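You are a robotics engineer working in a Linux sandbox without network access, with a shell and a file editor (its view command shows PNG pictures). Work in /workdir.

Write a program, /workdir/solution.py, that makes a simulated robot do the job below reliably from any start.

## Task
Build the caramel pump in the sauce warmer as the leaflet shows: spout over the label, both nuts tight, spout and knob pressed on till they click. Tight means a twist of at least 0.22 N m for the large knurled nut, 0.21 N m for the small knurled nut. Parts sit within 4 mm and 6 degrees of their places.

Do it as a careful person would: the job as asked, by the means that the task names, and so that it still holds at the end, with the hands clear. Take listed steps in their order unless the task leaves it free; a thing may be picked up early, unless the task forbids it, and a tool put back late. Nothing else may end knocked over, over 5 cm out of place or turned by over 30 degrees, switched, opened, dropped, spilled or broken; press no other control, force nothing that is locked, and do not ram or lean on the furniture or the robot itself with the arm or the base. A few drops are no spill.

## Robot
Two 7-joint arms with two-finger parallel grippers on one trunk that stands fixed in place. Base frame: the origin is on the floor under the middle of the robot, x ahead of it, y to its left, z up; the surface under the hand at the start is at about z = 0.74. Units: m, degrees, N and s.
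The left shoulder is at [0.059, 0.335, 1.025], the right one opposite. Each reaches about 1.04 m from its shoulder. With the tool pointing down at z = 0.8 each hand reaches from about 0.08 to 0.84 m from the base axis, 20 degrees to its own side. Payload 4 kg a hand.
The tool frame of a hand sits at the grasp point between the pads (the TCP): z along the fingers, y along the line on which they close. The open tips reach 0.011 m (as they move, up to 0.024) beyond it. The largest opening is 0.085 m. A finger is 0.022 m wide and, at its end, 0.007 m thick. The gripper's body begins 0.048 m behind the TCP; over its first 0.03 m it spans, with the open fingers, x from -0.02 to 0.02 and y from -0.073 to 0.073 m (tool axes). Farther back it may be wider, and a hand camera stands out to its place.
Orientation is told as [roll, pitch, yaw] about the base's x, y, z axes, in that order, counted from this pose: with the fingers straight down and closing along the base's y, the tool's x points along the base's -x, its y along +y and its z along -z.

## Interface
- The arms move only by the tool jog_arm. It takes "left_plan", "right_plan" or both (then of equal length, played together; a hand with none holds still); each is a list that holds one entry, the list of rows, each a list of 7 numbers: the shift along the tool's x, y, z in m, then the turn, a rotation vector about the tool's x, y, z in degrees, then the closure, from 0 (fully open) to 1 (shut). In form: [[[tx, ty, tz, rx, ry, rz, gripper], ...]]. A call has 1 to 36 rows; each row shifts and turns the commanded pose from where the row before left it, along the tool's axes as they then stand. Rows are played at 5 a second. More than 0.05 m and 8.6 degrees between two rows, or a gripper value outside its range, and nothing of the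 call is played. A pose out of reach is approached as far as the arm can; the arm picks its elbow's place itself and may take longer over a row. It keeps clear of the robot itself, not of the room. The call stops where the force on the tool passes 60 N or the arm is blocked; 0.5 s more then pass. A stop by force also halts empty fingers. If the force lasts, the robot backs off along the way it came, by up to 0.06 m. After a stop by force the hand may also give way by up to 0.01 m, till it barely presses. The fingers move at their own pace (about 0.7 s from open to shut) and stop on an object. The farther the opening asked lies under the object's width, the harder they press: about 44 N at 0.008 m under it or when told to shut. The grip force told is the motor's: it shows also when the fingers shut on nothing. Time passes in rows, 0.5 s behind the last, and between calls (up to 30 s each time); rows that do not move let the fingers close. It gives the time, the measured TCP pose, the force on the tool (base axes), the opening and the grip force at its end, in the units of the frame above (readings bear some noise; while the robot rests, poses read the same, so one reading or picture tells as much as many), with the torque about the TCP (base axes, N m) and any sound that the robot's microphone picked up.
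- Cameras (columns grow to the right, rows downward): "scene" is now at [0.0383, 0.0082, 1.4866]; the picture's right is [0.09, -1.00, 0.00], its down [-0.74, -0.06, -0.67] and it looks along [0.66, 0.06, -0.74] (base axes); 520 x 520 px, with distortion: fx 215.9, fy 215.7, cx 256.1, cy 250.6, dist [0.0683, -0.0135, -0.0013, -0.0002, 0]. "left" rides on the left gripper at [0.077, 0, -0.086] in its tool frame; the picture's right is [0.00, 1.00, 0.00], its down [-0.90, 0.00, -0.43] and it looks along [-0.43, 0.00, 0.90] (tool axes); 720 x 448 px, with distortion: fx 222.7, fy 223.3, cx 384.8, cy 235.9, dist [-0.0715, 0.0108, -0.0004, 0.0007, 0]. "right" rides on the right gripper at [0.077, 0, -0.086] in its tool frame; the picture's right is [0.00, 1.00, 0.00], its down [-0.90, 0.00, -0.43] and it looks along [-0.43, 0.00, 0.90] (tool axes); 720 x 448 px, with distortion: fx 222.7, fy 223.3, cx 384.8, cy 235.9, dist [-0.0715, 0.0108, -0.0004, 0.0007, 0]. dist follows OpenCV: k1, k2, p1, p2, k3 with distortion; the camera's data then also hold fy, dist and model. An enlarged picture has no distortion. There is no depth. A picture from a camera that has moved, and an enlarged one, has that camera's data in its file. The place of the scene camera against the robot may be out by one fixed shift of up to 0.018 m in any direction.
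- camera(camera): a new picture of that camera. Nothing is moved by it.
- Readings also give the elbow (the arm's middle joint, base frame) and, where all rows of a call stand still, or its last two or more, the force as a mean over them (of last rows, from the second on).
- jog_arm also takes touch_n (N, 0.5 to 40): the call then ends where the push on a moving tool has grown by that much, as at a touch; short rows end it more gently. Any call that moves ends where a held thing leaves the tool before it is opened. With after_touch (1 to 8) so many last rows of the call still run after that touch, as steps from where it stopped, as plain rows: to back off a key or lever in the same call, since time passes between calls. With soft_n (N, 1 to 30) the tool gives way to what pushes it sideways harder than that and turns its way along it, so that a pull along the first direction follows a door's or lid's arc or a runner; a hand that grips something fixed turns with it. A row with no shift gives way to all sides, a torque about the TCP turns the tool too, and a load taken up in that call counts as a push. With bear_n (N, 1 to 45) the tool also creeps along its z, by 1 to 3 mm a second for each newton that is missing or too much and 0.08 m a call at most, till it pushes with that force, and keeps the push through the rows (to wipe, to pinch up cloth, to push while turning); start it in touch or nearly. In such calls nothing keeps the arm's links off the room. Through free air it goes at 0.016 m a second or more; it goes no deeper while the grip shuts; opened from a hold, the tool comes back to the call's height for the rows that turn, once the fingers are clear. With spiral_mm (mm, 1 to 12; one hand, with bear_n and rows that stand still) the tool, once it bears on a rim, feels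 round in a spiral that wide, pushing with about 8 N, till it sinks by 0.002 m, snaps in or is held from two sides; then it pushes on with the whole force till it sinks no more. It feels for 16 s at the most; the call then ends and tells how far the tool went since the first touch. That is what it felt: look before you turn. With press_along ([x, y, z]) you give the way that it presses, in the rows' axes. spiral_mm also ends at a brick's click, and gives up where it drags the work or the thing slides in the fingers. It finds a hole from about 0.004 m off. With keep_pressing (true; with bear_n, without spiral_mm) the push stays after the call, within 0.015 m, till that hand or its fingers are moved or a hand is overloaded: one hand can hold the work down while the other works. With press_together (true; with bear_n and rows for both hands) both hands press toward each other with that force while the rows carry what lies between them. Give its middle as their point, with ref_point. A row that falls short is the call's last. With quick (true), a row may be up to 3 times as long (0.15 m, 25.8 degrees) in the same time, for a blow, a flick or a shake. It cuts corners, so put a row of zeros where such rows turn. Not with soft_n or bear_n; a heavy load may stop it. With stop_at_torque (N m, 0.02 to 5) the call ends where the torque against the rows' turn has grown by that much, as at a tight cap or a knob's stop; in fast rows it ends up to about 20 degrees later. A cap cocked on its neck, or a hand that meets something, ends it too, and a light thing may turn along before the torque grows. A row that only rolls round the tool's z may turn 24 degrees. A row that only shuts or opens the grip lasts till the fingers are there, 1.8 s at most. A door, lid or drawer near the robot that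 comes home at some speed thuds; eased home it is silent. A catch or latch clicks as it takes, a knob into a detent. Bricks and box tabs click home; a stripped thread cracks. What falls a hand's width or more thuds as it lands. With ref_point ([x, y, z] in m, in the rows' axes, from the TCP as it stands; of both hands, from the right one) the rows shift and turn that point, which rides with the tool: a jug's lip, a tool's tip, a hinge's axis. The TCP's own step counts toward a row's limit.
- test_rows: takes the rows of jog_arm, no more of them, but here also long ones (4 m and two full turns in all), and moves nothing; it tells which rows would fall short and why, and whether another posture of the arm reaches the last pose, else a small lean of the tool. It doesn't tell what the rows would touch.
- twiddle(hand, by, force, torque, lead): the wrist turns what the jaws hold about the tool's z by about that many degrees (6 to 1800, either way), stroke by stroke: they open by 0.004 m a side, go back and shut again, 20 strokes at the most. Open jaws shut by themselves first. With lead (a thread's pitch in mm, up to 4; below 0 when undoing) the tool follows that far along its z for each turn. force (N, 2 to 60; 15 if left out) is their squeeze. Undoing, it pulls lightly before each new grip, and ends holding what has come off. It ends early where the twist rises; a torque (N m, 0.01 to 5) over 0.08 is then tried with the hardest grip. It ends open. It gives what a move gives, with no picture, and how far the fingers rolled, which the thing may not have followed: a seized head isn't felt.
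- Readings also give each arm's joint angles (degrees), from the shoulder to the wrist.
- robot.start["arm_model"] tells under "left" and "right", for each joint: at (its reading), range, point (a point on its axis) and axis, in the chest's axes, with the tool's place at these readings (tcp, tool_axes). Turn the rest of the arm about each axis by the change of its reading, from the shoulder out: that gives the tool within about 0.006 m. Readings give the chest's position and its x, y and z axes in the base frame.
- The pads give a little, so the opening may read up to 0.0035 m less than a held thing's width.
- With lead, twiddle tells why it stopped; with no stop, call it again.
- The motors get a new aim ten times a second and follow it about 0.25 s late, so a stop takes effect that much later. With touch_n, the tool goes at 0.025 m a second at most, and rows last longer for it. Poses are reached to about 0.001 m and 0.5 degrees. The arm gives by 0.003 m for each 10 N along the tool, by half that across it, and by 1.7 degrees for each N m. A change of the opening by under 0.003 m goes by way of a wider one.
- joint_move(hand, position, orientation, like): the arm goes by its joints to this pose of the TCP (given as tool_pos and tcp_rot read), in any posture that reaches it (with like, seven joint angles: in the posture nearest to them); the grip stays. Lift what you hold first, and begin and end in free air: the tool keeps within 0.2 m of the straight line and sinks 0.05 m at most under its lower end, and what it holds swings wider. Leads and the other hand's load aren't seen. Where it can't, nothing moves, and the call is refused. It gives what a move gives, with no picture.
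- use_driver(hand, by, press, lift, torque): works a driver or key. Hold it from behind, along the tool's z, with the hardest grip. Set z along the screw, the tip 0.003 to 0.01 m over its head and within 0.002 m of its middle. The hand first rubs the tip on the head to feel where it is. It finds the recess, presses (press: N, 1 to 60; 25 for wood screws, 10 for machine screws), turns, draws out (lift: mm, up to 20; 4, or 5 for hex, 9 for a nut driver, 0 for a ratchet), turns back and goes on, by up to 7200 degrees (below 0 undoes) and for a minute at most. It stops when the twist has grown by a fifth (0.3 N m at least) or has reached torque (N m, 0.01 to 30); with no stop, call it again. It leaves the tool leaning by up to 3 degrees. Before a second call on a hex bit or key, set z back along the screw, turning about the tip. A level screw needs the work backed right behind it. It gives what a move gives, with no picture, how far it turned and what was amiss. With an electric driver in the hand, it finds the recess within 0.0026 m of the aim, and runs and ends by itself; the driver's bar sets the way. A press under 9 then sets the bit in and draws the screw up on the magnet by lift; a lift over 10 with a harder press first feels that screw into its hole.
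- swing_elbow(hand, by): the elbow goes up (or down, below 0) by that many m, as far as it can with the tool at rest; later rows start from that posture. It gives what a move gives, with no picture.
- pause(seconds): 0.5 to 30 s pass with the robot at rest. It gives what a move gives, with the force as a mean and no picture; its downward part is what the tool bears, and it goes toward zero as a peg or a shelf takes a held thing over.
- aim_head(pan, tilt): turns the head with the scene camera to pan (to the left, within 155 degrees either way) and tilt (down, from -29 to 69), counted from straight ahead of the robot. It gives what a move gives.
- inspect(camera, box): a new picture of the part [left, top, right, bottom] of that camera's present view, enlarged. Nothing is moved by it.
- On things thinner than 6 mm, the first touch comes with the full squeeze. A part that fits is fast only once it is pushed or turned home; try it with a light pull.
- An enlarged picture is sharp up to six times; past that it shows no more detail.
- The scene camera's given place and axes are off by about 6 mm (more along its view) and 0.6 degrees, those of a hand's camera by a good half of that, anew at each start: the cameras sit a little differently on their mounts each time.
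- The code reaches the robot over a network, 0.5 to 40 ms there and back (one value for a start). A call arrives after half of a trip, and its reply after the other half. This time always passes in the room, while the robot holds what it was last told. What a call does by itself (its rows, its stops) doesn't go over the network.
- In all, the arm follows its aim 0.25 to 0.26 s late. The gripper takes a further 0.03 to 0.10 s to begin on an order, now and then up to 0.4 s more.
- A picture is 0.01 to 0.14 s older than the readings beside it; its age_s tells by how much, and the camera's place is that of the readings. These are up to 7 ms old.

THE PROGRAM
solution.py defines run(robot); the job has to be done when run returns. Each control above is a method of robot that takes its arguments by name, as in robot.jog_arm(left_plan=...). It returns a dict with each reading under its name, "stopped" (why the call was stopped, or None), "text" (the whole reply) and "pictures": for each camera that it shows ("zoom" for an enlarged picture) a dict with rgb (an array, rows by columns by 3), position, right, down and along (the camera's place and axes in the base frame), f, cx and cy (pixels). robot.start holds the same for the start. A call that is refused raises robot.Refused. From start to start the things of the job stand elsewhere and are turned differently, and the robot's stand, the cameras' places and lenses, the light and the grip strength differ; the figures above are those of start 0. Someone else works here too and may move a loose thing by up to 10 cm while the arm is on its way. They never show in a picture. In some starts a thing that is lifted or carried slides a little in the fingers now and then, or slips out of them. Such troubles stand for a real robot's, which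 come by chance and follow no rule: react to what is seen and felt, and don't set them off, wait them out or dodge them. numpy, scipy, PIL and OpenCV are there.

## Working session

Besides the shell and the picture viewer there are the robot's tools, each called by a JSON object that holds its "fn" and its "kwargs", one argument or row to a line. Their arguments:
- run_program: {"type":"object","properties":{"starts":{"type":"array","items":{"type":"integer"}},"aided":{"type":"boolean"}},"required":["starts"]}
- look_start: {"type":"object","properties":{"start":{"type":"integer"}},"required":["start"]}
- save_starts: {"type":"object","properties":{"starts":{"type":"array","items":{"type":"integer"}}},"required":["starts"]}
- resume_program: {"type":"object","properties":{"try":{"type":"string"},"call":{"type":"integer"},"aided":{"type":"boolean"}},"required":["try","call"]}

Start 0 reads:
time_s: 0.0
left_tool_pos: [0.4347, 0.1507, 1.0857]
left_tcp_rot: [0.0, 0.0, 0.0]
left_wrist_force: [0.2, -0.5, 0.5]
left_wrist_torque: [0.0, 0.03, 0.02]
left_opening: 0.0851
left_finger_force: 0.1
left_joint angles: [-7.8, 20.2, -48.2, 81.5, 15.0, 84.9, 140.0]
left_elbow: [0.1981, 0.3579, 1.422]
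right_tool_pos: [0.5214, -0.2874, 1.0116]
right_tcp_rot: [0.0, -0.1, 0.0]
right_wrist_force: [0.1, -1.2, 0.8]
right_wrist_torque: [0.05, 0.01, -0.03]
right_opening: 0.0852
right_finger_force: 0.0
right_joint angles: [-33.3, 40.2, -71.9, 82.8, 38.1, 83.9, 141.8]
right_elbow: [0.2785, -0.4834, 1.3507]
chest position: [0.0001, -0.0001, 1.025]
chest axes: [[1.0, 0.0004, 0.0], [-0.0004, 1.0, 0.0], [0.0, 0.0, 1.0]]
head pan, tilt: [5.0, 48.2]
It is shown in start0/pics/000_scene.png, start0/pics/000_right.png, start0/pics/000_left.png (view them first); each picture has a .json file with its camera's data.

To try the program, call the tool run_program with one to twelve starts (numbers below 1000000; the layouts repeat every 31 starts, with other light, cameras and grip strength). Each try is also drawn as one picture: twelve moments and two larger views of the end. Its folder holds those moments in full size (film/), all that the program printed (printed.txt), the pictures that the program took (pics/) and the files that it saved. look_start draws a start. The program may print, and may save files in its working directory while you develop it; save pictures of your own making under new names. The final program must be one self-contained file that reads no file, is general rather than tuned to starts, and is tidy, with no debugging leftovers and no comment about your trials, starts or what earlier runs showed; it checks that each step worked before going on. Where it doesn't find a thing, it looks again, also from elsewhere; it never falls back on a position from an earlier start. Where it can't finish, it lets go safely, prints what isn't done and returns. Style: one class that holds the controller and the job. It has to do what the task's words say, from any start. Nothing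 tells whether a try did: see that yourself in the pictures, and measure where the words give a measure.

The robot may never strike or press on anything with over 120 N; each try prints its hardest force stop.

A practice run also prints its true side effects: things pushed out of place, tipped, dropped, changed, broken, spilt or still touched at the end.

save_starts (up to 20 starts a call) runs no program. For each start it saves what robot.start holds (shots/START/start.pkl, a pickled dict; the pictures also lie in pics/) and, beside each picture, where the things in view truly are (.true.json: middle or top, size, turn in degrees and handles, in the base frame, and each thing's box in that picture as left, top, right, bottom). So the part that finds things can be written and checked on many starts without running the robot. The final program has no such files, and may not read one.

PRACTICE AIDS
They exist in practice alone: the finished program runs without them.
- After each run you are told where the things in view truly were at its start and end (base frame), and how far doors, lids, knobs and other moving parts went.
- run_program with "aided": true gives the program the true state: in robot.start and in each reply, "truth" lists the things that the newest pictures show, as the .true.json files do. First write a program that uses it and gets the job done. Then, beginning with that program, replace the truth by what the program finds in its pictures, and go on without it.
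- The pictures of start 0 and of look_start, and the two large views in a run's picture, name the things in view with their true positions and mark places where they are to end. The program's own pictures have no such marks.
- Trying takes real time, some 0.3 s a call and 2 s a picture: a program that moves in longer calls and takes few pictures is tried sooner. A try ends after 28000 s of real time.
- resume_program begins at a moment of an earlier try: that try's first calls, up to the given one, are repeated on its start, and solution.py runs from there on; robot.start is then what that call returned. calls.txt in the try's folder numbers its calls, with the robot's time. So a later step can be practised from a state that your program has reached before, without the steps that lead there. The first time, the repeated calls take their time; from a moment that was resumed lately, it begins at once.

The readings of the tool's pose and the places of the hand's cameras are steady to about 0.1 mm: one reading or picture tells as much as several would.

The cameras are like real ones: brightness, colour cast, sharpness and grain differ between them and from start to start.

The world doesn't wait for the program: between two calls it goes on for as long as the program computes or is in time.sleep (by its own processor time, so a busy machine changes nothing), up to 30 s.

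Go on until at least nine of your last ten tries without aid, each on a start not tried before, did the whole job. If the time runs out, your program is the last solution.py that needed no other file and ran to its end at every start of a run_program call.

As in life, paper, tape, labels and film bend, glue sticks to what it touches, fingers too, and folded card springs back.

```bash
cd /workdir && ls -laR . | head -50 && cat start0/pics/*.json && nproc && free -g && python3 -V
```

```text
.:
total 16
drwxr-xr-x  4 agent agent 4096 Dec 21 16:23 .
drwxr-xr-x 22 root  root  4096 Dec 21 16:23 ..
drwxr-xr-x  2 agent agent 4096 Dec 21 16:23 pics
drwxr-xr-x  3 agent agent 4096 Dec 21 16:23 start0

./pics:
total 8
drwxr-xr-x 2 agent agent 4096 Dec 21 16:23 .
drwxr-xr-x 4 agent agent 4096 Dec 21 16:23 ..

./start0:
total 12
drwxr-xr-x 3 agent agent 4096 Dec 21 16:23 .
drwxr-xr-x 4 agent agent 4096 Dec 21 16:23 ..
drwxr-xr-x 2 agent agent 4096 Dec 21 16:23 pics

./start0/pics:
total 1124
drwxr-xr-x 2 agent agent   4096 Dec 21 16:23 .
drwxr-xr-x 3 agent agent   4096 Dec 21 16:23 ..
-rw-r--r-- 1 agent agent    273 Jan  1  1970 000_left.json
-rw-r--r-- 1 agent agent 387985 Jan  1  1970 000_left.png
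-rw-r--r-- 1 agent agent    271 Jan  1  1970 000_right.json
-rw-r--r-- 1 agent agent 410965 Jan  1  1970 000_right.png
-rw-r--r-- 1 agent agent    278 Jan  1  1970 000_scene.json
-rw-r--r-- 1 agent agent 327091 Jan  1  1970 000_scene.png
{"position": [0.3578, 0.1499, 1.1712], "right": [-0.001, 1.0, -0.0002], "down": [0.9023, 0.0011, 0.4311], "along": [0.4311, 0.0002, -0.9023], "f": 222.7, "cx": 384.8, "cy": 235.9, "fy": 223.3, "dist": [-0.0715, 0.0108, -0.0004, 0.0007, 0], "model": "radial", "age_s": 0.03}{"position": [0.445, -0.2875, 1.098], "right": [-0.0002, 1.0, 0.001], "down": [0.9018, -0.0003, 0.4322], "along": [0.4322, 0.001, -0.9018], "f": 222.7, "cx": 384.8, "cy": 235.9, "fy": 223.3, "dist": [-0.0715, 0.0108, -0.0004, 0.0007, 0], "model": "radial", "age_s": 0.02}{"position": [0.0383, 0.0082, 1.4866], "right": [0.0867, -0.9962, 0.0], "down": [-0.7421, -0.0646, -0.6672], "along": [0.6646, 0.0578, -0.7449], "f": 215.9, "cx": 256.1, "cy": 250.6, "fy": 215.7, "dist": [0.0683, -0.0135, -0.0013, -0.0002, 0], "model": "radial", "age_s": 0.018}2
               total        used        free      shared  buff/cache   available
Mem:               3           0           3           0           0           3
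Swap:              0           0           0
Python 3.13.15
```

View /workdir/start0/pics/000_scene.png

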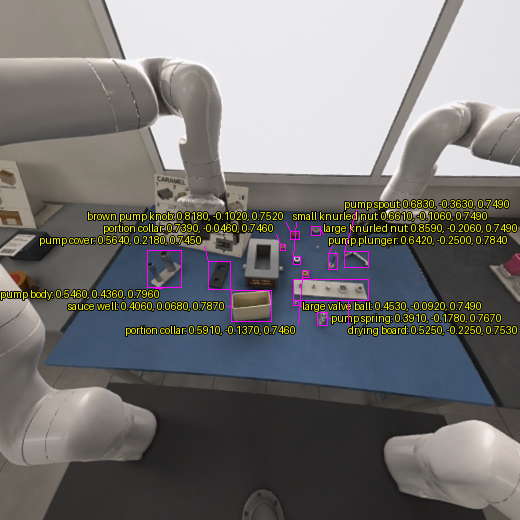

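View /workdir/start0/pics/000_right.png

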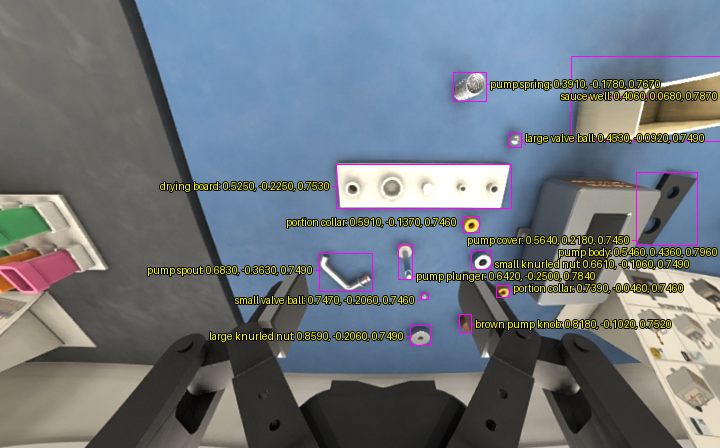

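View /workdir/start0/pics/000_left.png

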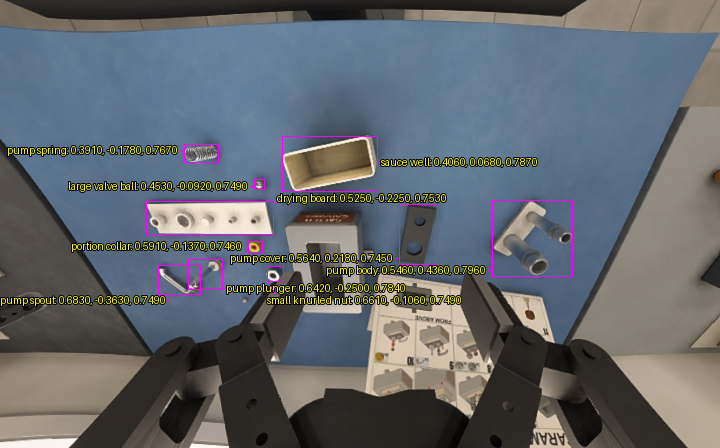

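{"fn": "save_starts", "kwargs": {
  "starts": [0,1,2,3,4,5,6,7,8,9,10,11,12,13,14,15,16,17,18,19]
}}

```text
shots/0: start.pkl, pics/000_scene.true.json, pics/000_right.true.json, pics/000_left.true.json
shots/1: start.pkl, pics/000_scene.true.json, pics/000_right.true.json, pics/000_left.true.json
shots/2: start.pkl, pics/000_scene.true.json, pics/000_right.true.json, pics/000_left.true.json
shots/3: start.pkl, pics/000_scene.true.json, pics/000_right.true.json, pics/000_left.true.json
shots/4: start.pkl, pics/000_scene.true.json, pics/000_right.true.json, pics/000_left.true.json
shots/5: start.pkl, pics/000_scene.true.json, pics/000_right.true.json, pics/000_left.true.json
shots/6: start.pkl, pics/000_scene.true.json, pics/000_right.true.json, pics/000_left.true.json
shots/7: start.pkl, pics/000_scene.true.json, pics/000_right.true.json, pics/000_left.true.json
shots/8: start.pkl, pics/000_scene.true.json, pics/000_right.true.json, pics/000_left.true.json
shots/9: start.pkl, pics/000_scene.true.json, pics/000_right.true.json, pics/000_left.true.json
shots/10: start.pkl, pics/000_scene.true.json, pics/000_right.true.json, pics/000_left.true.json
shots/11: start.pkl, pics/000_scene.true.json, pics/000_right.true.json, pics/000_left.true.json
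shots/12: start.pkl, pics/000_scene.true.json, pics/000_right.true.json, pics/000_left.true.json
shots/13: start.pkl, pics/000_scene.true.json, pics/000_right.true.json, pics/000_left.true.json
shots/14: start.pkl, pics/000_scene.true.json, pics/000_right.true.json, pics/000_left.true.json
shots/15: start.pkl, pics/000_scene.true.json, pics/000_right.true.json, pics/000_left.true.json
shots/16: start.pkl, pics/000_scene.true.json, pics/000_right.true.json, pics/000_left.true.json
shots/17: start.pkl, pics/000_scene.true.json, pics/000_right.true.json, pics/000_left.true.json
shots/18: start.pkl, pics/000_scene.true.json, pics/000_right.true.json, pics/000_left.true.json
shots/19: start.pkl, pics/000_scene.true.json, pics/000_right.true.json, pics/000_left.true.json
```

{"fn": "look_start", "kwargs": {
  "start": 1
}}

```text
time_s: 0.0
left_tool_pos: [0.5243, 0.1416, 1.0276]
left_tcp_rot: [0.0, 0.0, 0.0]
left_wrist_force: [0.3, 0.0, -0.7]
left_wrist_torque: [0.01, 0.01, 0.0]
left_opening: 0.0852
left_finger_force: 0.2
left_joint angles: [0.4, 32.2, -38.3, 73.0, 19.6, 81.2, 142.7]
left_elbow: [0.2774, 0.3393, 1.3807]
right_tool_pos: [0.4243, -0.3403, 1.1014]
right_tcp_rot: [0.0, -0.1, 0.0]
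right_wrist_force: [0.6, 0.2, -0.8]
right_wrist_torque: [0.01, -0.04, 0.02]
right_opening: 0.0854
right_finger_force: 0.0
right_joint angles: [118.5, -36.9, 76.6, 90.3, 36.1, 97.6, 140.4]
right_elbow: [0.188, -0.5405, 1.3653]
chest position: [0.0001, 0.0001, 1.0249]
chest axes: [[1.0, 0.0004, 0.0], [-0.0004, 1.0, 0.0], [0.0, 0.0, 1.0]]
head pan, tilt: [-12.0, 54.6]
pictures: runs/002_start1/pics/000_scene.png, runs/002_start1/pics/000_right.png, runs/002_start1/pics/000_left.png
```

```bash
cd /workdir && ls -R shots/0 runs; cat shots/0/pics/000_scene.true.json; echo; python3 -c "
import pickle
d=pickle.load(open('shots/0/start.pkl','rb'))
for k,v in d.items():
    if k=='pictures':
        for c,p in v.items(): print(c,{a:(b.shape if hasattr(b,'shape') else b) for a,b in p.items()})
    else: print(k,repr(v))
"; pip list 2>/dev/null; which gcc g++ cc
```

```text
runs:
002_start1

runs/002_start1:
pics

runs/002_start1/pics:
000_left.json
000_left.png
000_right.json
000_right.png
000_scene.json
000_scene.png

shots/0:
pics
start.pkl

shots/0/pics:
000_left.json
000_left.png
000_left.true.json
000_right.json
000_right.png
000_right.true.json
000_scene.json
000_scene.png
000_scene.true.json
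{"time_s": 0.0, "things": [{"name": "sauce well", "centre": [0.406, 0.068, 0.787], "size": [0.056, 0.13, 0.094], "yaw": -169.0, "tilt": 0, "foot_top_z": [0.74, 0.834], "box": [231, 290, 271, 321]}, {"name": "pump body", "centre": [0.546, 0.436, 0.796], "size": [0.048, 0.122, 0.113], "yaw": -117.0, "tilt": 0, "foot_top_z": [0.74, 0.853], "box": [147, 250, 181, 287]}, {"name": "large valve ball", "centre": [0.453, -0.092, 0.749], "size": [0.018, 0.018, 0.018], "yaw": 60.0, "tilt": 0, "foot_top_z": [0.74, 0.758], "box": [293, 300, 298, 305]}, {"name": "small valve ball", "centre": [0.747, -0.206, 0.746], "size": [0.013, 0.013, 0.013], "yaw": -148.0, "tilt": 0, "foot_top_z": [0.74, 0.753]}, {"name": "pump spring", "centre": [0.391, -0.178, 0.767], "size": [0.024, 0.023, 0.055], "yaw": -170.0, "tilt": 0, "foot_top_z": [0.74, 0.795], "box": [317, 312, 327, 325]}, {"name": "pump plunger", "centre": [0.642, -0.25, 0.784], "size": [0.025, 0.025, 0.088], "yaw": 129.0, "tilt": 0, "foot_top_z": [0.74, 0.828], "box": [328, 253, 337, 269]}, {"name": "pump cover", "centre": [0.564, 0.218, 0.745], "size": [0.056, 0.13, 0.01], "yaw": -97.0, "tilt": 0, "foot_top_z": [0.74, 0.75], "box": [208, 261, 230, 289]}, {"name": "portion collar", "centre": [0.739, -0.046, 0.746], "size": [0.024, 0.024, 0.012], "yaw": -73.0, "tilt": 0, "foot_top_z": [0.74, 0.752], "box": [280, 244, 285, 250]}, {"name": "portion collar", "centre": [0.591, -0.137, 0.746], "size": [0.024, 0.024, 0.012], "yaw": -7.0, "tilt": 0, "foot_top_z": [0.74, 0.752], "box": [302, 270, 308, 277]}, {"name": "large knurled nut", "centre": [0.859, -0.206, 0.749], "size": [0.044, 0.042, 0.018], "yaw": -64.0, "tilt": 0, "foot_top_z": [0.74, 0.758], "box": [311, 226, 320, 235]}, {"name": "small knurled nut", "centre": [0.661, -0.106, 0.749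], "size": [0.031, 0.029, 0.018], "yaw": -123.0, "tilt": 0, "foot_top_z": [0.74, 0.758], "box": [293, 256, 300, 264]}, {"name": "pump spout", "centre": [0.683, -0.363, 0.749], "size": [0.021, 0.1, 0.065], "yaw": 128.0, "tilt": 97, "foot_top_z": [0.735, 0.764], "box": [344, 251, 368, 267]}, {"name": "brown pump knob", "centre": [0.818, -0.102, 0.752], "size": [0.038, 0.038, 0.024], "yaw": 34.0, "tilt": 0, "foot_top_z": [0.74, 0.764], "box": [290, 231, 299, 239]}, {"name": "drying board", "centre": [0.525, -0.225, 0.753], "size": [0.27, 0.07, 0.027], "yaw": -90.0, "tilt": 0, "foot_top_z": [0.74, 0.767], "box": [293, 279, 368, 300]}]}
stopped None
text 'time_s: 0.0\nleft_tool_pos: [0.4347, 0.1507, 1.0857]\nleft_tcp_rot: [0.0, 0.0, 0.0]\nleft_wrist_force: [0.2, -0.5, 0.5]\nleft_wrist_torque: [0.0, 0.03, 0.02]\nleft_opening: 0.0851\nleft_finger_force: 0.1\nleft_joint angles: [-7.8, 20.2, -48.2, 81.5, 15.0, 84.9, 140.0]\nleft_elbow: [0.1981, 0.3579, 1.422]\nright_tool_pos: [0.5214, -0.2874, 1.0116]\nright_tcp_rot: [0.0, -0.1, 0.0]\nright_wrist_force: [0.1, -1.2, 0.8]\nright_wrist_torque: [0.05, 0.01, -0.03]\nright_opening: 0.0852\nright_finger_force: 0.0\nright_joint angles: [-33.3, 40.2, -71.9, 82.8, 38.1, 83.9, 141.8]\nright_elbow: [0.2785, -0.4834, 1.3507]\nchest position: [0.0001, -0.0001, 1.025]\nchest axes: [[1.0, 0.0004, 0.0], [-0.0004, 1.0, 0.0], [0.0, 0.0, 1.0]]\nhead pan, tilt: [5.0, 48.2]'
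time_s 0.0
left_tool_pos [0.4347, 0.1507, 1.0857]
left_tcp_rot [0.0, 0.0, 0.0]
left_wrist_force [0.2, -0.5, 0.5]
left_wrist_torque [0.0, 0.03, 0.02]
left_opening 0.0851
left_finger_force 0.1
left_joint angles [-7.8, 20.2, -48.2, 81.5, 15.0, 84.9, 140.0]
left_elbow [0.1981, 0.3579, 1.422]
right_tool_pos [0.5214, -0.2874, 1.0116]
right_tcp_rot [0.0, -0.1, 0.0]
right_wrist_force [0.1, -1.2, 0.8]
right_wrist_torque [0.05, 0.01, -0.03]
right_opening 0.0852
right_finger_force 0.0
right_joint angles [-33.3, 40.2, -71.9, 82.8, 38.1, 83.9, 141.8]
right_elbow [0.2785, -0.4834, 1.3507]
chest position [0.0001, -0.0001, 1.025]
chest axes [[1.0, 0.0004, 0.0], [-0.0004, 1.0, 0.0], [0.0, 0.0, 1.0]]
head pan, tilt [5.0, 48.2]
scene {'position': (3,), 'right': (3,), 'down': (3,), 'along': (3,), 'f': 215.9, 'cx': 256.1, 'cy': 250.6, 'fy': 215.7, 'dist': (5,), 'model': 'radial', 'age_s': 0.018, 'rgb': (520, 520, 3)}
right {'position': (3,), 'right': (3,), 'down': (3,), 'along': (3,), 'f': 222.7, 'cx': 384.8, 'cy': 235.9, 'fy': 223.3, 'dist': (5,), 'model': 'radial', 'age_s': 0.02, 'rgb': (448, 720, 3)}
left {'position': (3,), 'right': (3,), 'down': (3,), 'along': (3,), 'f': 222.7, 'cx': 384.8, 'cy': 235.9, 'fy': 223.3, 'dist': (5,), 'model': 'radial', 'age_s': 0.03, 'rgb': (448, 720, 3)}
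arm_model {'left': {'at': [-7.77, 20.2, -48.16, 81.47, 14.96, 84.92, 140.04], 'range': [[-175.0, 175.0], [-126.0, 126.0], [-175.0, 175.0], [2.0, 145.0], [-175.0, 175.0], [-117.0, 117.0], [-175.0, 175.0]], 'point': [[0.06, 0.33, -0.1284], [0.0593, 0.3353, 0.0], [0.1304, 0.3515, 0.1974], [0.1985, 0.3565, 0.3965], [0.3539, 0.2184, 0.3797], [0.4346, 0.1505, 0.3703], [0.4345, 0.1504, 0.2029]], 'axis': [[0.0, 0.0, -1.0], [-0.1352, 0.9908, 0.0], [0.3421, 0.0467, 0.9385], [0.6026, 0.7554, -0.2572], [0.7637, -0.6394, -0.0886], [0.6419, 0.7668, 0.0], [0.0, 0.0, -1.0]], 'slides': [False, False, False, False, False, False, False], 'tcp': [0.4345, 0.1504, 0.0608], 'tool_axes': [[-1.0, -0.0005, 0.0], [-0.0005, 1.0, 0.0], [0.0, 0.0, -1.0]]}, 'right': {'at': [-33.35, 40.23, -71.88, 82.84, 38.14, 83.94, 141.84], 'range': [[-175.0, 175.0], [-126.0, 126.0], [-175.0, 175.0], [2.0, 145.0], [-175.0, 175.0], [-117.0, 117.0], [-175.0, 175.0]], 'point': [[0.06, -0.33, -0.1284], [0.057, -0.3345, 0.0], [0.1671, -0.4145, 0.1606], [0.2778, -0.485, 0.3251], [0.4381, -0.3528, 0.3073], [0.5209, -0.2877, 0.2963], [0.521, -0.2874, 0.1288]], 'axis': [[0.0, 0.0, 1.0], [0.5497, 0.8354, 0.0], [-0.5396, 0.3551, -0.7634], [-0.4351, 0.6587, 0.6139], [-0.7824, -0.6139, 0.1042], [-0.6173, 0.7867, -0.0004], [-0.0014, -0.0006, 1.0]], 'slides': [False, False, False, False, False, False, False], 'tcp': [0.5212, -0.2874, -0.0132], 'tool_axes': [[-1.0, 0.0007, -0.0014], [0.0007, 1.0, 0.0006], [0.0014, 0.0006, -1.0]]}}which: no gcc in (/usr/local/sbin:/usr/local/bin:/usr/sbin:/usr/bin:/sbin:/bin)
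which: no g++ in (/usr/local/sbin:/usr/local/bin:/usr/sbin:/usr/bin:/sbin:/bin)
which: no cc in (/usr/local/sbin:/usr/local/bin:/usr/sbin:/usr/bin:/sbin:/bin)
```

View /workdir/runs/002_start1/pics/000_scene.png

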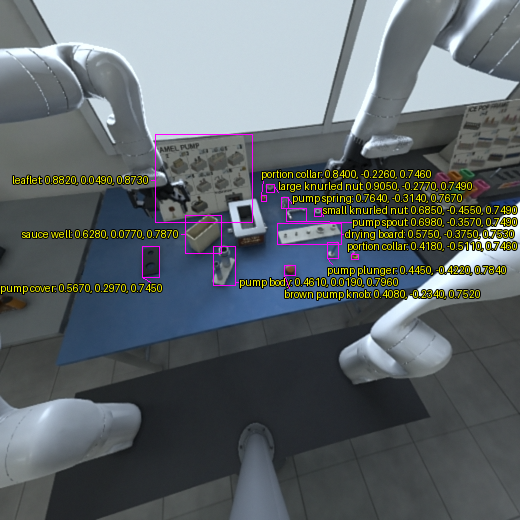

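{"fn": "save_starts", "kwargs": {
  "starts": [20,21,22,23,24,25,26,27,28,29,30,31,32,62]
}}

```text
shots/20: start.pkl, pics/000_scene.true.json, pics/000_right.true.json, pics/000_left.true.json
shots/21: start.pkl, pics/000_scene.true.json, pics/000_right.true.json, pics/000_left.true.json
shots/22: start.pkl, pics/000_scene.true.json, pics/000_right.true.json, pics/000_left.true.json
shots/23: start.pkl, pics/000_scene.true.json, pics/000_right.true.json, pics/000_left.true.json
shots/24: start.pkl, pics/000_scene.true.json, pics/000_right.true.json, pics/000_left.true.json
shots/25: start.pkl, pics/000_scene.true.json, pics/000_right.true.json, pics/000_left.true.json
shots/26: start.pkl, pics/000_scene.true.json, pics/000_right.true.json, pics/000_left.true.json
shots/27: start.pkl, pics/000_scene.true.json, pics/000_right.true.json, pics/000_left.true.json
shots/28: start.pkl, pics/000_scene.true.json, pics/000_right.true.json, pics/000_left.true.json
shots/29: start.pkl, pics/000_scene.true.json, pics/000_right.true.json, pics/000_left.true.json
shots/30: start.pkl, pics/000_scene.true.json, pics/000_right.true.json, pics/000_left.true.json
shots/31: start.pkl, pics/000_scene.true.json, pics/000_right.true.json, pics/000_left.true.json
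shots/32: start.pkl, pics/000_scene.true.json, pics/000_right.true.json, pics/000_left.true.json
shots/62: start.pkl, pics/000_scene.true.json, pics/000_right.true.json, pics/000_left.true.json
```

```bash
cd /workdir && cat > tab.py <<'E'
import json,glob,pickle,sys
for s in list(range(33))+[62]:
    th={}
    for c in ['scene','left','right']:
        try: d=json.load(open(f'shots/{s}/pics/000_{c}.true.json'))
        except: continue
        for t in d['things']:
            th[(t['name'],tuple(t['centre']))]=t
    d=pickle.load(open(f'shots/{s}/start.pkl','rb'))
    print('---',s,d['left_tool_pos'],d['right_tool_pos'],d['head pan, tilt'],d['chest position'])
    if s in (0,1,2,3,4,5,31,62):
      for k,t in sorted(th.items()):
        print('  ',t['name'],t['centre'],t['size'],t['yaw'],t['tilt'],t['foot_top_z'],{a:b for a,b in t.items() if a not in('name','centre','size','yaw','tilt','foot_top_z','box')} or '')
E
python3 tab.py
```

```text
--- 0 [0.4347, 0.1507, 1.0857] [0.5214, -0.2874, 1.0116] [5.0, 48.2] [0.0001, -0.0001, 1.025]
   brown pump knob [0.818, -0.102, 0.752] [0.038, 0.038, 0.024] 34.0 0 [0.74, 0.764] 
   drying board [0.525, -0.225, 0.753] [0.27, 0.07, 0.027] -90.0 0 [0.74, 0.767] 
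   large knurled nut [0.859, -0.206, 0.749] [0.044, 0.042, 0.018] -64.0 0 [0.74, 0.758] 
   large valve ball [0.453, -0.092, 0.749] [0.018, 0.018, 0.018] 60.0 0 [0.74, 0.758] 
   portion collar [0.591, -0.137, 0.746] [0.024, 0.024, 0.012] -7.0 0 [0.74, 0.752] 
   portion collar [0.739, -0.046, 0.746] [0.024, 0.024, 0.012] -73.0 0 [0.74, 0.752] 
   pump body [0.546, 0.436, 0.796] [0.048, 0.122, 0.113] -117.0 0 [0.74, 0.853] 
   pump cover [0.564, 0.218, 0.745] [0.056, 0.13, 0.01] -97.0 0 [0.74, 0.75] 
   pump plunger [0.642, -0.25, 0.784] [0.025, 0.025, 0.088] 129.0 0 [0.74, 0.828] 
   pump spout [0.683, -0.363, 0.749] [0.021, 0.1, 0.065] 128.0 97 [0.735, 0.764] 
   pump spring [0.391, -0.178, 0.767] [0.024, 0.023, 0.055] -170.0 0 [0.74, 0.795] 
   sauce well [0.406, 0.068, 0.787] [0.056, 0.13, 0.094] -169.0 0 [0.74, 0.834] 
   small knurled nut [0.661, -0.106, 0.749] [0.031, 0.029, 0.018] -123.0 0 [0.74, 0.758] 
   small valve ball [0.747, -0.206, 0.746] [0.013, 0.013, 0.013] -148.0 0 [0.74, 0.753] 
--- 1 [0.5243, 0.1416, 1.0276] [0.4243, -0.3403, 1.1014] [-12.0, 54.6] [0.0001, 0.0001, 1.0249]
   brown pump knob [0.408, -0.234, 0.752] [0.038, 0.038, 0.024] -144.0 0 [0.74, 0.764] 
   drying board [0.575, -0.375, 0.753] [0.27, 0.07, 0.027] -90.0 0 [0.74, 0.767] 
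   large knurled nut [0.905, -0.277, 0.749] [0.044, 0.042, 0.018] -27.0 0 [0.74, 0.758] 
   large valve ball [0.636, -0.193, 0.749] [0.018, 0.018, 0.018] 92.0 0 [0.74, 0.758] 
   leaflet [0.882, 0.049, 0.873] [0.42, 0.193, 0.265] -87.0 0 [0.74, 1.005] 
   portion collar [0.418, -0.511, 0.746] [0.024, 0.024, 0.012] -50.0 0 [0.74, 0.752] 
   portion collar [0.84, -0.226, 0.746] [0.024, 0.024, 0.012] -125.0 0 [0.74, 0.752] 
   pump body [0.461, 0.019, 0.796] [0.048, 0.122, 0.113] -120.0 0 [0.74, 0.853] 
   pump cover [0.567, 0.297, 0.745] [0.056, 0.13, 0.01] 92.0 0 [0.74, 0.75] 
   pump plunger [0.445, -0.422, 0.784] [0.025, 0.025, 0.088] 119.0 0 [0.74, 0.828] 
   pump spout [0.698, -0.357, 0.749] [0.021, 0.1, 0.065] -176.0 97 [0.735, 0.764] 
   pump spring [0.764, -0.314, 0.767] [0.024, 0.023, 0.055] 29.0 0 [0.74, 0.795] 
   sauce well [0.628, 0.077, 0.787] [0.056, 0.13, 0.094] 40.0 0 [0.74, 0.834] 
   small knurled nut [0.685, -0.455, 0.749] [0.031, 0.029, 0.018] 4.0 0 [0.74, 0.758] 
   small valve ball [0.428, -0.507, 0.758] [0.013, 0.013, 0.013] -26.0 0 [0.752, 0.765] 
--- 2 [0.4255, 0.1744, 1.0937] [0.5173, -0.1656, 1.0148] [2.5, 56.3] [0.0001, -0.0001, 1.0247]
   brown pump knob [0.68, -0.365, 0.752] [0.038, 0.038, 0.024] 16.0 0 [0.74, 0.764] 
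   drying board [0.575, -0.275, 0.753] [0.27, 0.07, 0.027] -90.0 0 [0.74, 0.767] 
   large knurled nut [0.733, 0.198, 0.749] [0.044, 0.042, 0.018] 53.0 0 [0.74, 0.758] 
   portion collar [0.684, -0.439, 0.746] [0.024, 0.024, 0.012] -35.0 0 [0.74, 0.752] 
   portion collar [0.685, -0.227, 0.746] [0.024, 0.024, 0.012] 12.0 0 [0.74, 0.752] 
   pump body [0.668, 0.283, 0.796] [0.048, 0.122, 0.113] -100.0 0 [0.74, 0.853] 
   pump cover [0.544, 0.408, 0.745] [0.056, 0.13, 0.01] -144.0 0 [0.74, 0.75] 
   pump plunger [0.878, -0.189, 0.784] [0.025, 0.025, 0.088] -124.0 0 [0.74, 0.828] 
   pump spout [0.437, -0.139, 0.749] [0.021, 0.1, 0.065] -156.0 97 [0.735, 0.764] 
   pump spring [0.827, -0.3, 0.767] [0.024, 0.023, 0.055] -86.0 0 [0.74, 0.795] 
   sauce well [0.42, 0.042, 0.787] [0.056, 0.13, 0.094] -160.0 0 [0.74, 0.834] 
   small knurled nut [0.743, 0.111, 0.749] [0.031, 0.029, 0.018] -67.0 0 [0.74, 0.758] 
   small valve ball [0.487, -0.294, 0.746] [0.013, 0.013, 0.013] -124.0 0 [0.74, 0.753] 
--- 3 [0.4922, 0.2305, 1.0147] [0.4373, -0.1425, 1.0607] [5.7, 60.9] [-0.0001, -0.0001, 1.0249]
   brown pump knob [0.76, -0.301, 0.752] [0.038, 0.038, 0.024] 81.0 0 [0.74, 0.764] 
   drying board [0.565, -0.315, 0.753] [0.27, 0.07, 0.027] -99.0 0 [0.74, 0.767] 
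   large knurled nut [0.8, -0.1, 0.749] [0.044, 0.042, 0.018] 132.0 0 [0.74, 0.758] 
   large valve ball [0.555, -0.391, 0.757] [0.018, 0.018, 0.018] -136.0 9 [0.746, 0.768] 
   leaflet [0.834, 0.247, 0.873] [0.42, 0.193, 0.265] -90.0 0 [0.74, 1.005] 
   portion collar [0.674, -0.268, 0.746] [0.024, 0.024, 0.012] 56.0 0 [0.74, 0.752] 
   portion collar [0.71, -0.423, 0.746] [0.024, 0.024, 0.012] -125.0 0 [0.74, 0.752] 
   pump body [0.633, 0.243, 0.796] [0.048, 0.122, 0.113] 88.0 0 [0.74, 0.853] 
   pump cover [0.51, 0.445, 0.745] [0.056, 0.13, 0.01] 16.0 0 [0.74, 0.75] 
   pump plunger [0.667, -0.172, 0.784] [0.025, 0.025, 0.088] -77.0 0 [0.74, 0.828] 
   pump spout [0.425, -0.109, 0.749] [0.021, 0.1, 0.065] -173.0 97 [0.735, 0.764] 
   pump spring [0.636, -0.092, 0.767] [0.024, 0.023, 0.055] 156.0 0 [0.74, 0.795] 
   sauce well [0.497, 0.122, 0.787] [0.056, 0.13, 0.094] -93.0 0 [0.74, 0.834] 
   small knurled nut [0.409, 0.013, 0.749] [0.031, 0.029, 0.018] 22.0 0 [0.74, 0.758] 
   small valve ball [0.673, 0.106, 0.746] [0.013, 0.013, 0.013] 42.0 0 [0.74, 0.753] 
--- 4 [0.4358, 0.1463, 1.0535] [0.455, -0.297, 1.072] [-5.2, 56.3] [0.0001, 0.0002, 1.0247]
   brown pump knob [0.701, -0.328, 0.752] [0.038, 0.038, 0.024] 14.0 0 [0.74, 0.764] 
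   drying board [0.429, -0.297, 0.753] [0.27, 0.07, 0.027] -92.0 0 [0.74, 0.767] 
   large knurled nut [0.787, -0.457, 0.749] [0.044, 0.042, 0.018] 168.0 0 [0.74, 0.758] 
   large valve ball [0.409, -0.277, 0.757] [0.018, 0.018, 0.018] -177.0 0 [0.748, 0.766] 
   leaflet [0.816, 0.236, 0.873] [0.42, 0.193, 0.265] -97.0 0 [0.74, 1.005] 
   portion collar [0.658, -0.14, 0.746] [0.024, 0.024, 0.012] -24.0 0 [0.74, 0.752] 
   portion collar [0.77, -0.212, 0.746] [0.024, 0.024, 0.012] 17.0 0 [0.74, 0.752] 
   pump body [0.506, 0.111, 0.796] [0.048, 0.122, 0.113] -79.0 0 [0.74, 0.853] 
   pump cover [0.618, 0.33, 0.745] [0.056, 0.13, 0.01] -179.0 0 [0.74, 0.75] 
   pump plunger [0.637, -0.236, 0.784] [0.025, 0.025, 0.088] -88.0 0 [0.74, 0.828] 
   pump spout [0.581, -0.443, 0.749] [0.021, 0.1, 0.065] 10.0 97 [0.735, 0.764] 
   pump spring [0.741, -0.271, 0.767] [0.024, 0.023, 0.055] -130.0 0 [0.74, 0.795] 
   sauce well [0.447, -0.013, 0.787] [0.056, 0.13, 0.094] -9.0 0 [0.74, 0.834] 
   small knurled nut [0.578, -0.244, 0.749] [0.031, 0.029, 0.018] -22.0 0 [0.74, 0.758] 
   small valve ball [0.479, -0.12, 0.746] [0.013, 0.013, 0.013] -107.0 0 [0.74, 0.753] 
--- 5 [0.4432, 0.1221, 1.0514] [0.5147, -0.3864, 1.0177] [-2.0, 60.2] [-0.0001, 0.0, 1.0247]
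   brown pump knob [0.658, -0.507, 0.752] [0.038, 0.038, 0.024] -100.0 0 [0.74, 0.764] 
   drying board [0.605, -0.31, 0.753] [0.27, 0.07, 0.027] -91.0 0 [0.74, 0.767] 
   large knurled nut [0.754, -0.194, 0.749] [0.044, 0.042, 0.018] -114.0 0 [0.74, 0.758] 
   large valve ball [0.555, -0.141, 0.749] [0.018, 0.018, 0.018] 119.0 0 [0.74, 0.758] 
   leaflet [0.809, 0.24, 0.873] [0.42, 0.193, 0.265] -92.0 0 [0.74, 1.005] 
   portion collar [0.51, -0.191, 0.746] [0.024, 0.024, 0.012] 111.0 0 [0.74, 0.752] 
   portion collar [0.845, -0.476, 0.746] [0.024, 0.024, 0.012] 146.0 0 [0.74, 0.752] 
   pump body [0.607, 0.19, 0.796] [0.048, 0.122, 0.113] 12.0 0 [0.74, 0.853] 
   pump cover [0.618, 0.371, 0.745] [0.056, 0.13, 0.01] 15.0 0 [0.74, 0.75] 
   pump plunger [0.473, -0.239, 0.784] [0.025, 0.025, 0.088] -148.0 0 [0.74, 0.828] 
   pump spout [0.769, -0.326, 0.749] [0.021, 0.1, 0.065] 50.0 97 [0.735, 0.764] 
   pump spring [0.676, -0.275, 0.752] [0.024, 0.023, 0.055] 89.0 90 [0.736, 0.767] 
   sauce well [0.517, 0.015, 0.787] [0.056, 0.13, 0.094] -49.0 0 [0.74, 0.834] 
   small knurled nut [0.742, -0.363, 0.749] [0.031, 0.029, 0.018] 136.0 0 [0.74, 0.758] 
   small valve ball [0.488, -0.471, 0.746] [0.013, 0.013, 0.013] 129.0 0 [0.74, 0.753] 
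--- 6 [0.4305, 0.1618, 1.0749] [0.4933, -0.2286, 1.0142] [-0.9, 43.1] [0.0, -0.0, 1.0248]
--- 7 [0.4219, 0.1829, 1.069] [0.474, -0.2663, 1.0351] [-3.8, 57.0] [0.0, -0.0001, 1.0248]
--- 8 [0.4929, 0.2288, 1.0547] [0.4196, -0.1886, 1.0711] [-2.0, 59.5] [-0.0001, 0.0002, 1.0248]
--- 9 [0.3745, -0.0359, 1.0424] [0.495, -0.4519, 1.0183] [-17.0, 53.5] [0.0001, 0.0, 1.0249]
--- 10 [0.4422, 0.1257, 1.0637] [0.4455, -0.3108, 1.0988] [-2.8, 48.8] [-0.0, -0.0001, 1.025]
--- 11 [0.4303, 0.1619, 1.1108] [0.4786, -0.2579, 1.051] [-0.7, 43.7] [-0.0, -0.0, 1.0249]
--- 12 [0.491, 0.2334, 1.038] [0.4095, -0.2092, 1.0813] [-9.3, 62.9] [0.0001, -0.0, 1.025]
--- 13 [0.5117, 0.2851, 1.0218] [0.4463, -0.1106, 1.0892] [6.1, 50.1] [0.0, -0.0001, 1.0248]
--- 14 [0.4504, 0.0922, 1.1179] [0.4784, -0.2577, 1.0381] [-3.0, 53.6] [-0.0001, 0.0001, 1.025]
--- 15 [0.4064, 0.2148, 1.091] [0.4315, -0.1591, 1.1168] [4.9, 45.4] [0.0001, -0.0, 1.0248]
--- 16 [0.4458, 0.1136, 1.092] [0.4248, -0.1761, 1.0779] [-1.9, 63.6] [-0.0001, 0.0001, 1.0248]
--- 17 [0.3733, 0.0449, 1.0567] [0.4402, -0.3186, 1.0457] [-16.3, 60.6] [-0.0001, 0.0, 1.0247]
--- 18 [0.4303, 0.1624, 1.0736] [0.494, -0.2268, 1.0585] [-4.4, 44.7] [-0.0002, 0.0001, 1.0248]
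--- 19 [0.4396, 0.1347, 1.0439] [0.4135, -0.2008, 1.0871] [-0.6, 47.7] [0.0003, 0.0001, 1.0249]
--- 20 [0.5126, 0.1807, 1.0439] [0.491, -0.2334, 1.0566] [-9.4, 43.2] [-0.0001, 0.0002, 1.0249]
--- 21 [0.4906, 0.2339, 1.0598] [0.5088, -0.1907, 1.014] [3.4, 48.7] [0.0001, -0.0, 1.025]
--- 22 [0.448, 0.1025, 1.1009] [0.4841, -0.3646, 1.0526] [-13.3, 48.6] [0.0, 0.0, 1.0248]
--- 23 [0.4305, 0.1616, 1.1187] [0.5017, -0.209, 1.0578] [1.0, 52.2] [0.0, -0.0, 1.0245]
--- 24 [0.4285, 0.1669, 1.114] [0.4624, -0.2858, 1.0179] [3.1, 47.5] [0.0001, 0.0001, 1.0248]
--- 25 [0.4534, 0.077, 1.107] [0.4875, -0.3946, 1.0574] [-13.7, 49.8] [0.0, -0.0002, 1.0247]
--- 26 [0.4326, 0.1557, 1.0782] [0.4914, -0.2319, 1.0371] [0.2, 45.8] [0.0001, -0.0001, 1.0248]
--- 27 [0.4544, 0.071, 1.0713] [0.4371, -0.3228, 1.0769] [-14.9, 47.7] [-0.0002, 0.0001, 1.0247]
--- 28 [0.5099, 0.2716, 1.0334] [0.4076, -0.2131, 1.1158] [8.4, 57.9] [0.0, -0.0001, 1.0249]
--- 29 [0.4458, 0.1139, 1.115] [0.4731, -0.2673, 1.0669] [-1.4, 49.2] [-0.0, 0.0, 1.0249]
--- 30 [0.426, 0.1729, 1.0586] [0.4179, -0.1922, 1.0953] [0.0, 55.1] [0.0001, 0.0, 1.0249]
--- 31 [0.5066, 0.1972, 1.0279] [0.4876, -0.2399, 1.0243] [5.4, 53.7] [0.0, 0.0, 1.0249]
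   brown pump knob [0.818, -0.102, 0.752] [0.038, 0.038, 0.024] 34.0 0 [0.74, 0.764] 
   drying board [0.525, -0.225, 0.753] [0.27, 0.07, 0.027] -90.0 0 [0.74, 0.767] 
   large knurled nut [0.859, -0.206, 0.749] [0.044, 0.042, 0.018] -64.0 0 [0.74, 0.758] 
   large valve ball [0.453, -0.092, 0.749] [0.018, 0.018, 0.018] 60.0 0 [0.74, 0.758] 
   leaflet [0.791, 0.328, 0.873] [0.42, 0.193, 0.265] -100.0 0 [0.74, 1.005] 
   portion collar [0.591, -0.137, 0.746] [0.024, 0.024, 0.012] -7.0 0 [0.74, 0.752] 
   portion collar [0.739, -0.046, 0.746] [0.024, 0.024, 0.012] -73.0 0 [0.74, 0.752] 
   pump body [0.546, 0.436, 0.796] [0.048, 0.122, 0.113] -117.0 0 [0.74, 0.853] 
   pump cover [0.564, 0.218, 0.745] [0.056, 0.13, 0.01] -97.0 0 [0.74, 0.75] 
   pump plunger [0.642, -0.25, 0.784] [0.025, 0.025, 0.088] 129.0 0 [0.74, 0.828] 
   pump spout [0.683, -0.363, 0.749] [0.021, 0.1, 0.065] 128.0 97 [0.735, 0.764] 
   pump spring [0.391, -0.178, 0.767] [0.024, 0.023, 0.055] -170.0 0 [0.74, 0.795] 
   sauce well [0.406, 0.068, 0.787] [0.056, 0.13, 0.094] -169.0 0 [0.74, 0.834] 
   small knurled nut [0.661, -0.106, 0.749] [0.031, 0.029, 0.018] -123.0 0 [0.74, 0.758] 
   small valve ball [0.747, -0.206, 0.746] [0.013, 0.013, 0.013] -148.0 0 [0.74, 0.753] 
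--- 32 [0.4415, 0.1289, 1.1189] [0.4535, -0.2995, 1.0247] [-8.1, 43.3] [0.0001, 0.0002, 1.0248]
--- 62 [0.5058, 0.1981, 1.0314] [0.4126, -0.2032, 1.1193] [5.2, 61.4] [0.0, -0.0, 1.0249]
   brown pump knob [0.818, -0.102, 0.752] [0.038, 0.038, 0.024] 34.0 0 [0.74, 0.764] 
   drying board [0.525, -0.225, 0.753] [0.27, 0.07, 0.027] -90.0 0 [0.74, 0.767] 
   large knurled nut [0.859, -0.206, 0.749] [0.044, 0.042, 0.018] -64.0 0 [0.74, 0.758] 
   large valve ball [0.453, -0.092, 0.749] [0.018, 0.018, 0.018] 60.0 0 [0.74, 0.758] 
   leaflet [0.791, 0.328, 0.873] [0.42, 0.193, 0.265] -100.0 0 [0.74, 1.005] 
   portion collar [0.591, -0.137, 0.746] [0.024, 0.024, 0.012] -7.0 0 [0.74, 0.752] 
   portion collar [0.739, -0.046, 0.746] [0.024, 0.024, 0.012] -73.0 0 [0.74, 0.752] 
   pump body [0.546, 0.436, 0.796] [0.048, 0.122, 0.113] -117.0 0 [0.74, 0.853] 
   pump cover [0.564, 0.218, 0.745] [0.056, 0.13, 0.01] -97.0 0 [0.74, 0.75] 
   pump plunger [0.642, -0.25, 0.784] [0.025, 0.025, 0.088] 129.0 0 [0.74, 0.828] 
   pump spout [0.683, -0.363, 0.749] [0.021, 0.1, 0.065] 128.0 97 [0.735, 0.764] 
   pump spring [0.391, -0.178, 0.767] [0.024, 0.023, 0.055] -170.0 0 [0.74, 0.795] 
   sauce well [0.406, 0.068, 0.787] [0.056, 0.13, 0.094] -169.0 0 [0.74, 0.834] 
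   small knurled nut [0.661, -0.106, 0.749] [0.031, 0.029, 0.018] -123.0 0 [0.74, 0.758] 
   small valve ball [0.747, -0.206, 0.746] [0.013, 0.013, 0.013] -148.0 0 [0.74, 0.753] 
```

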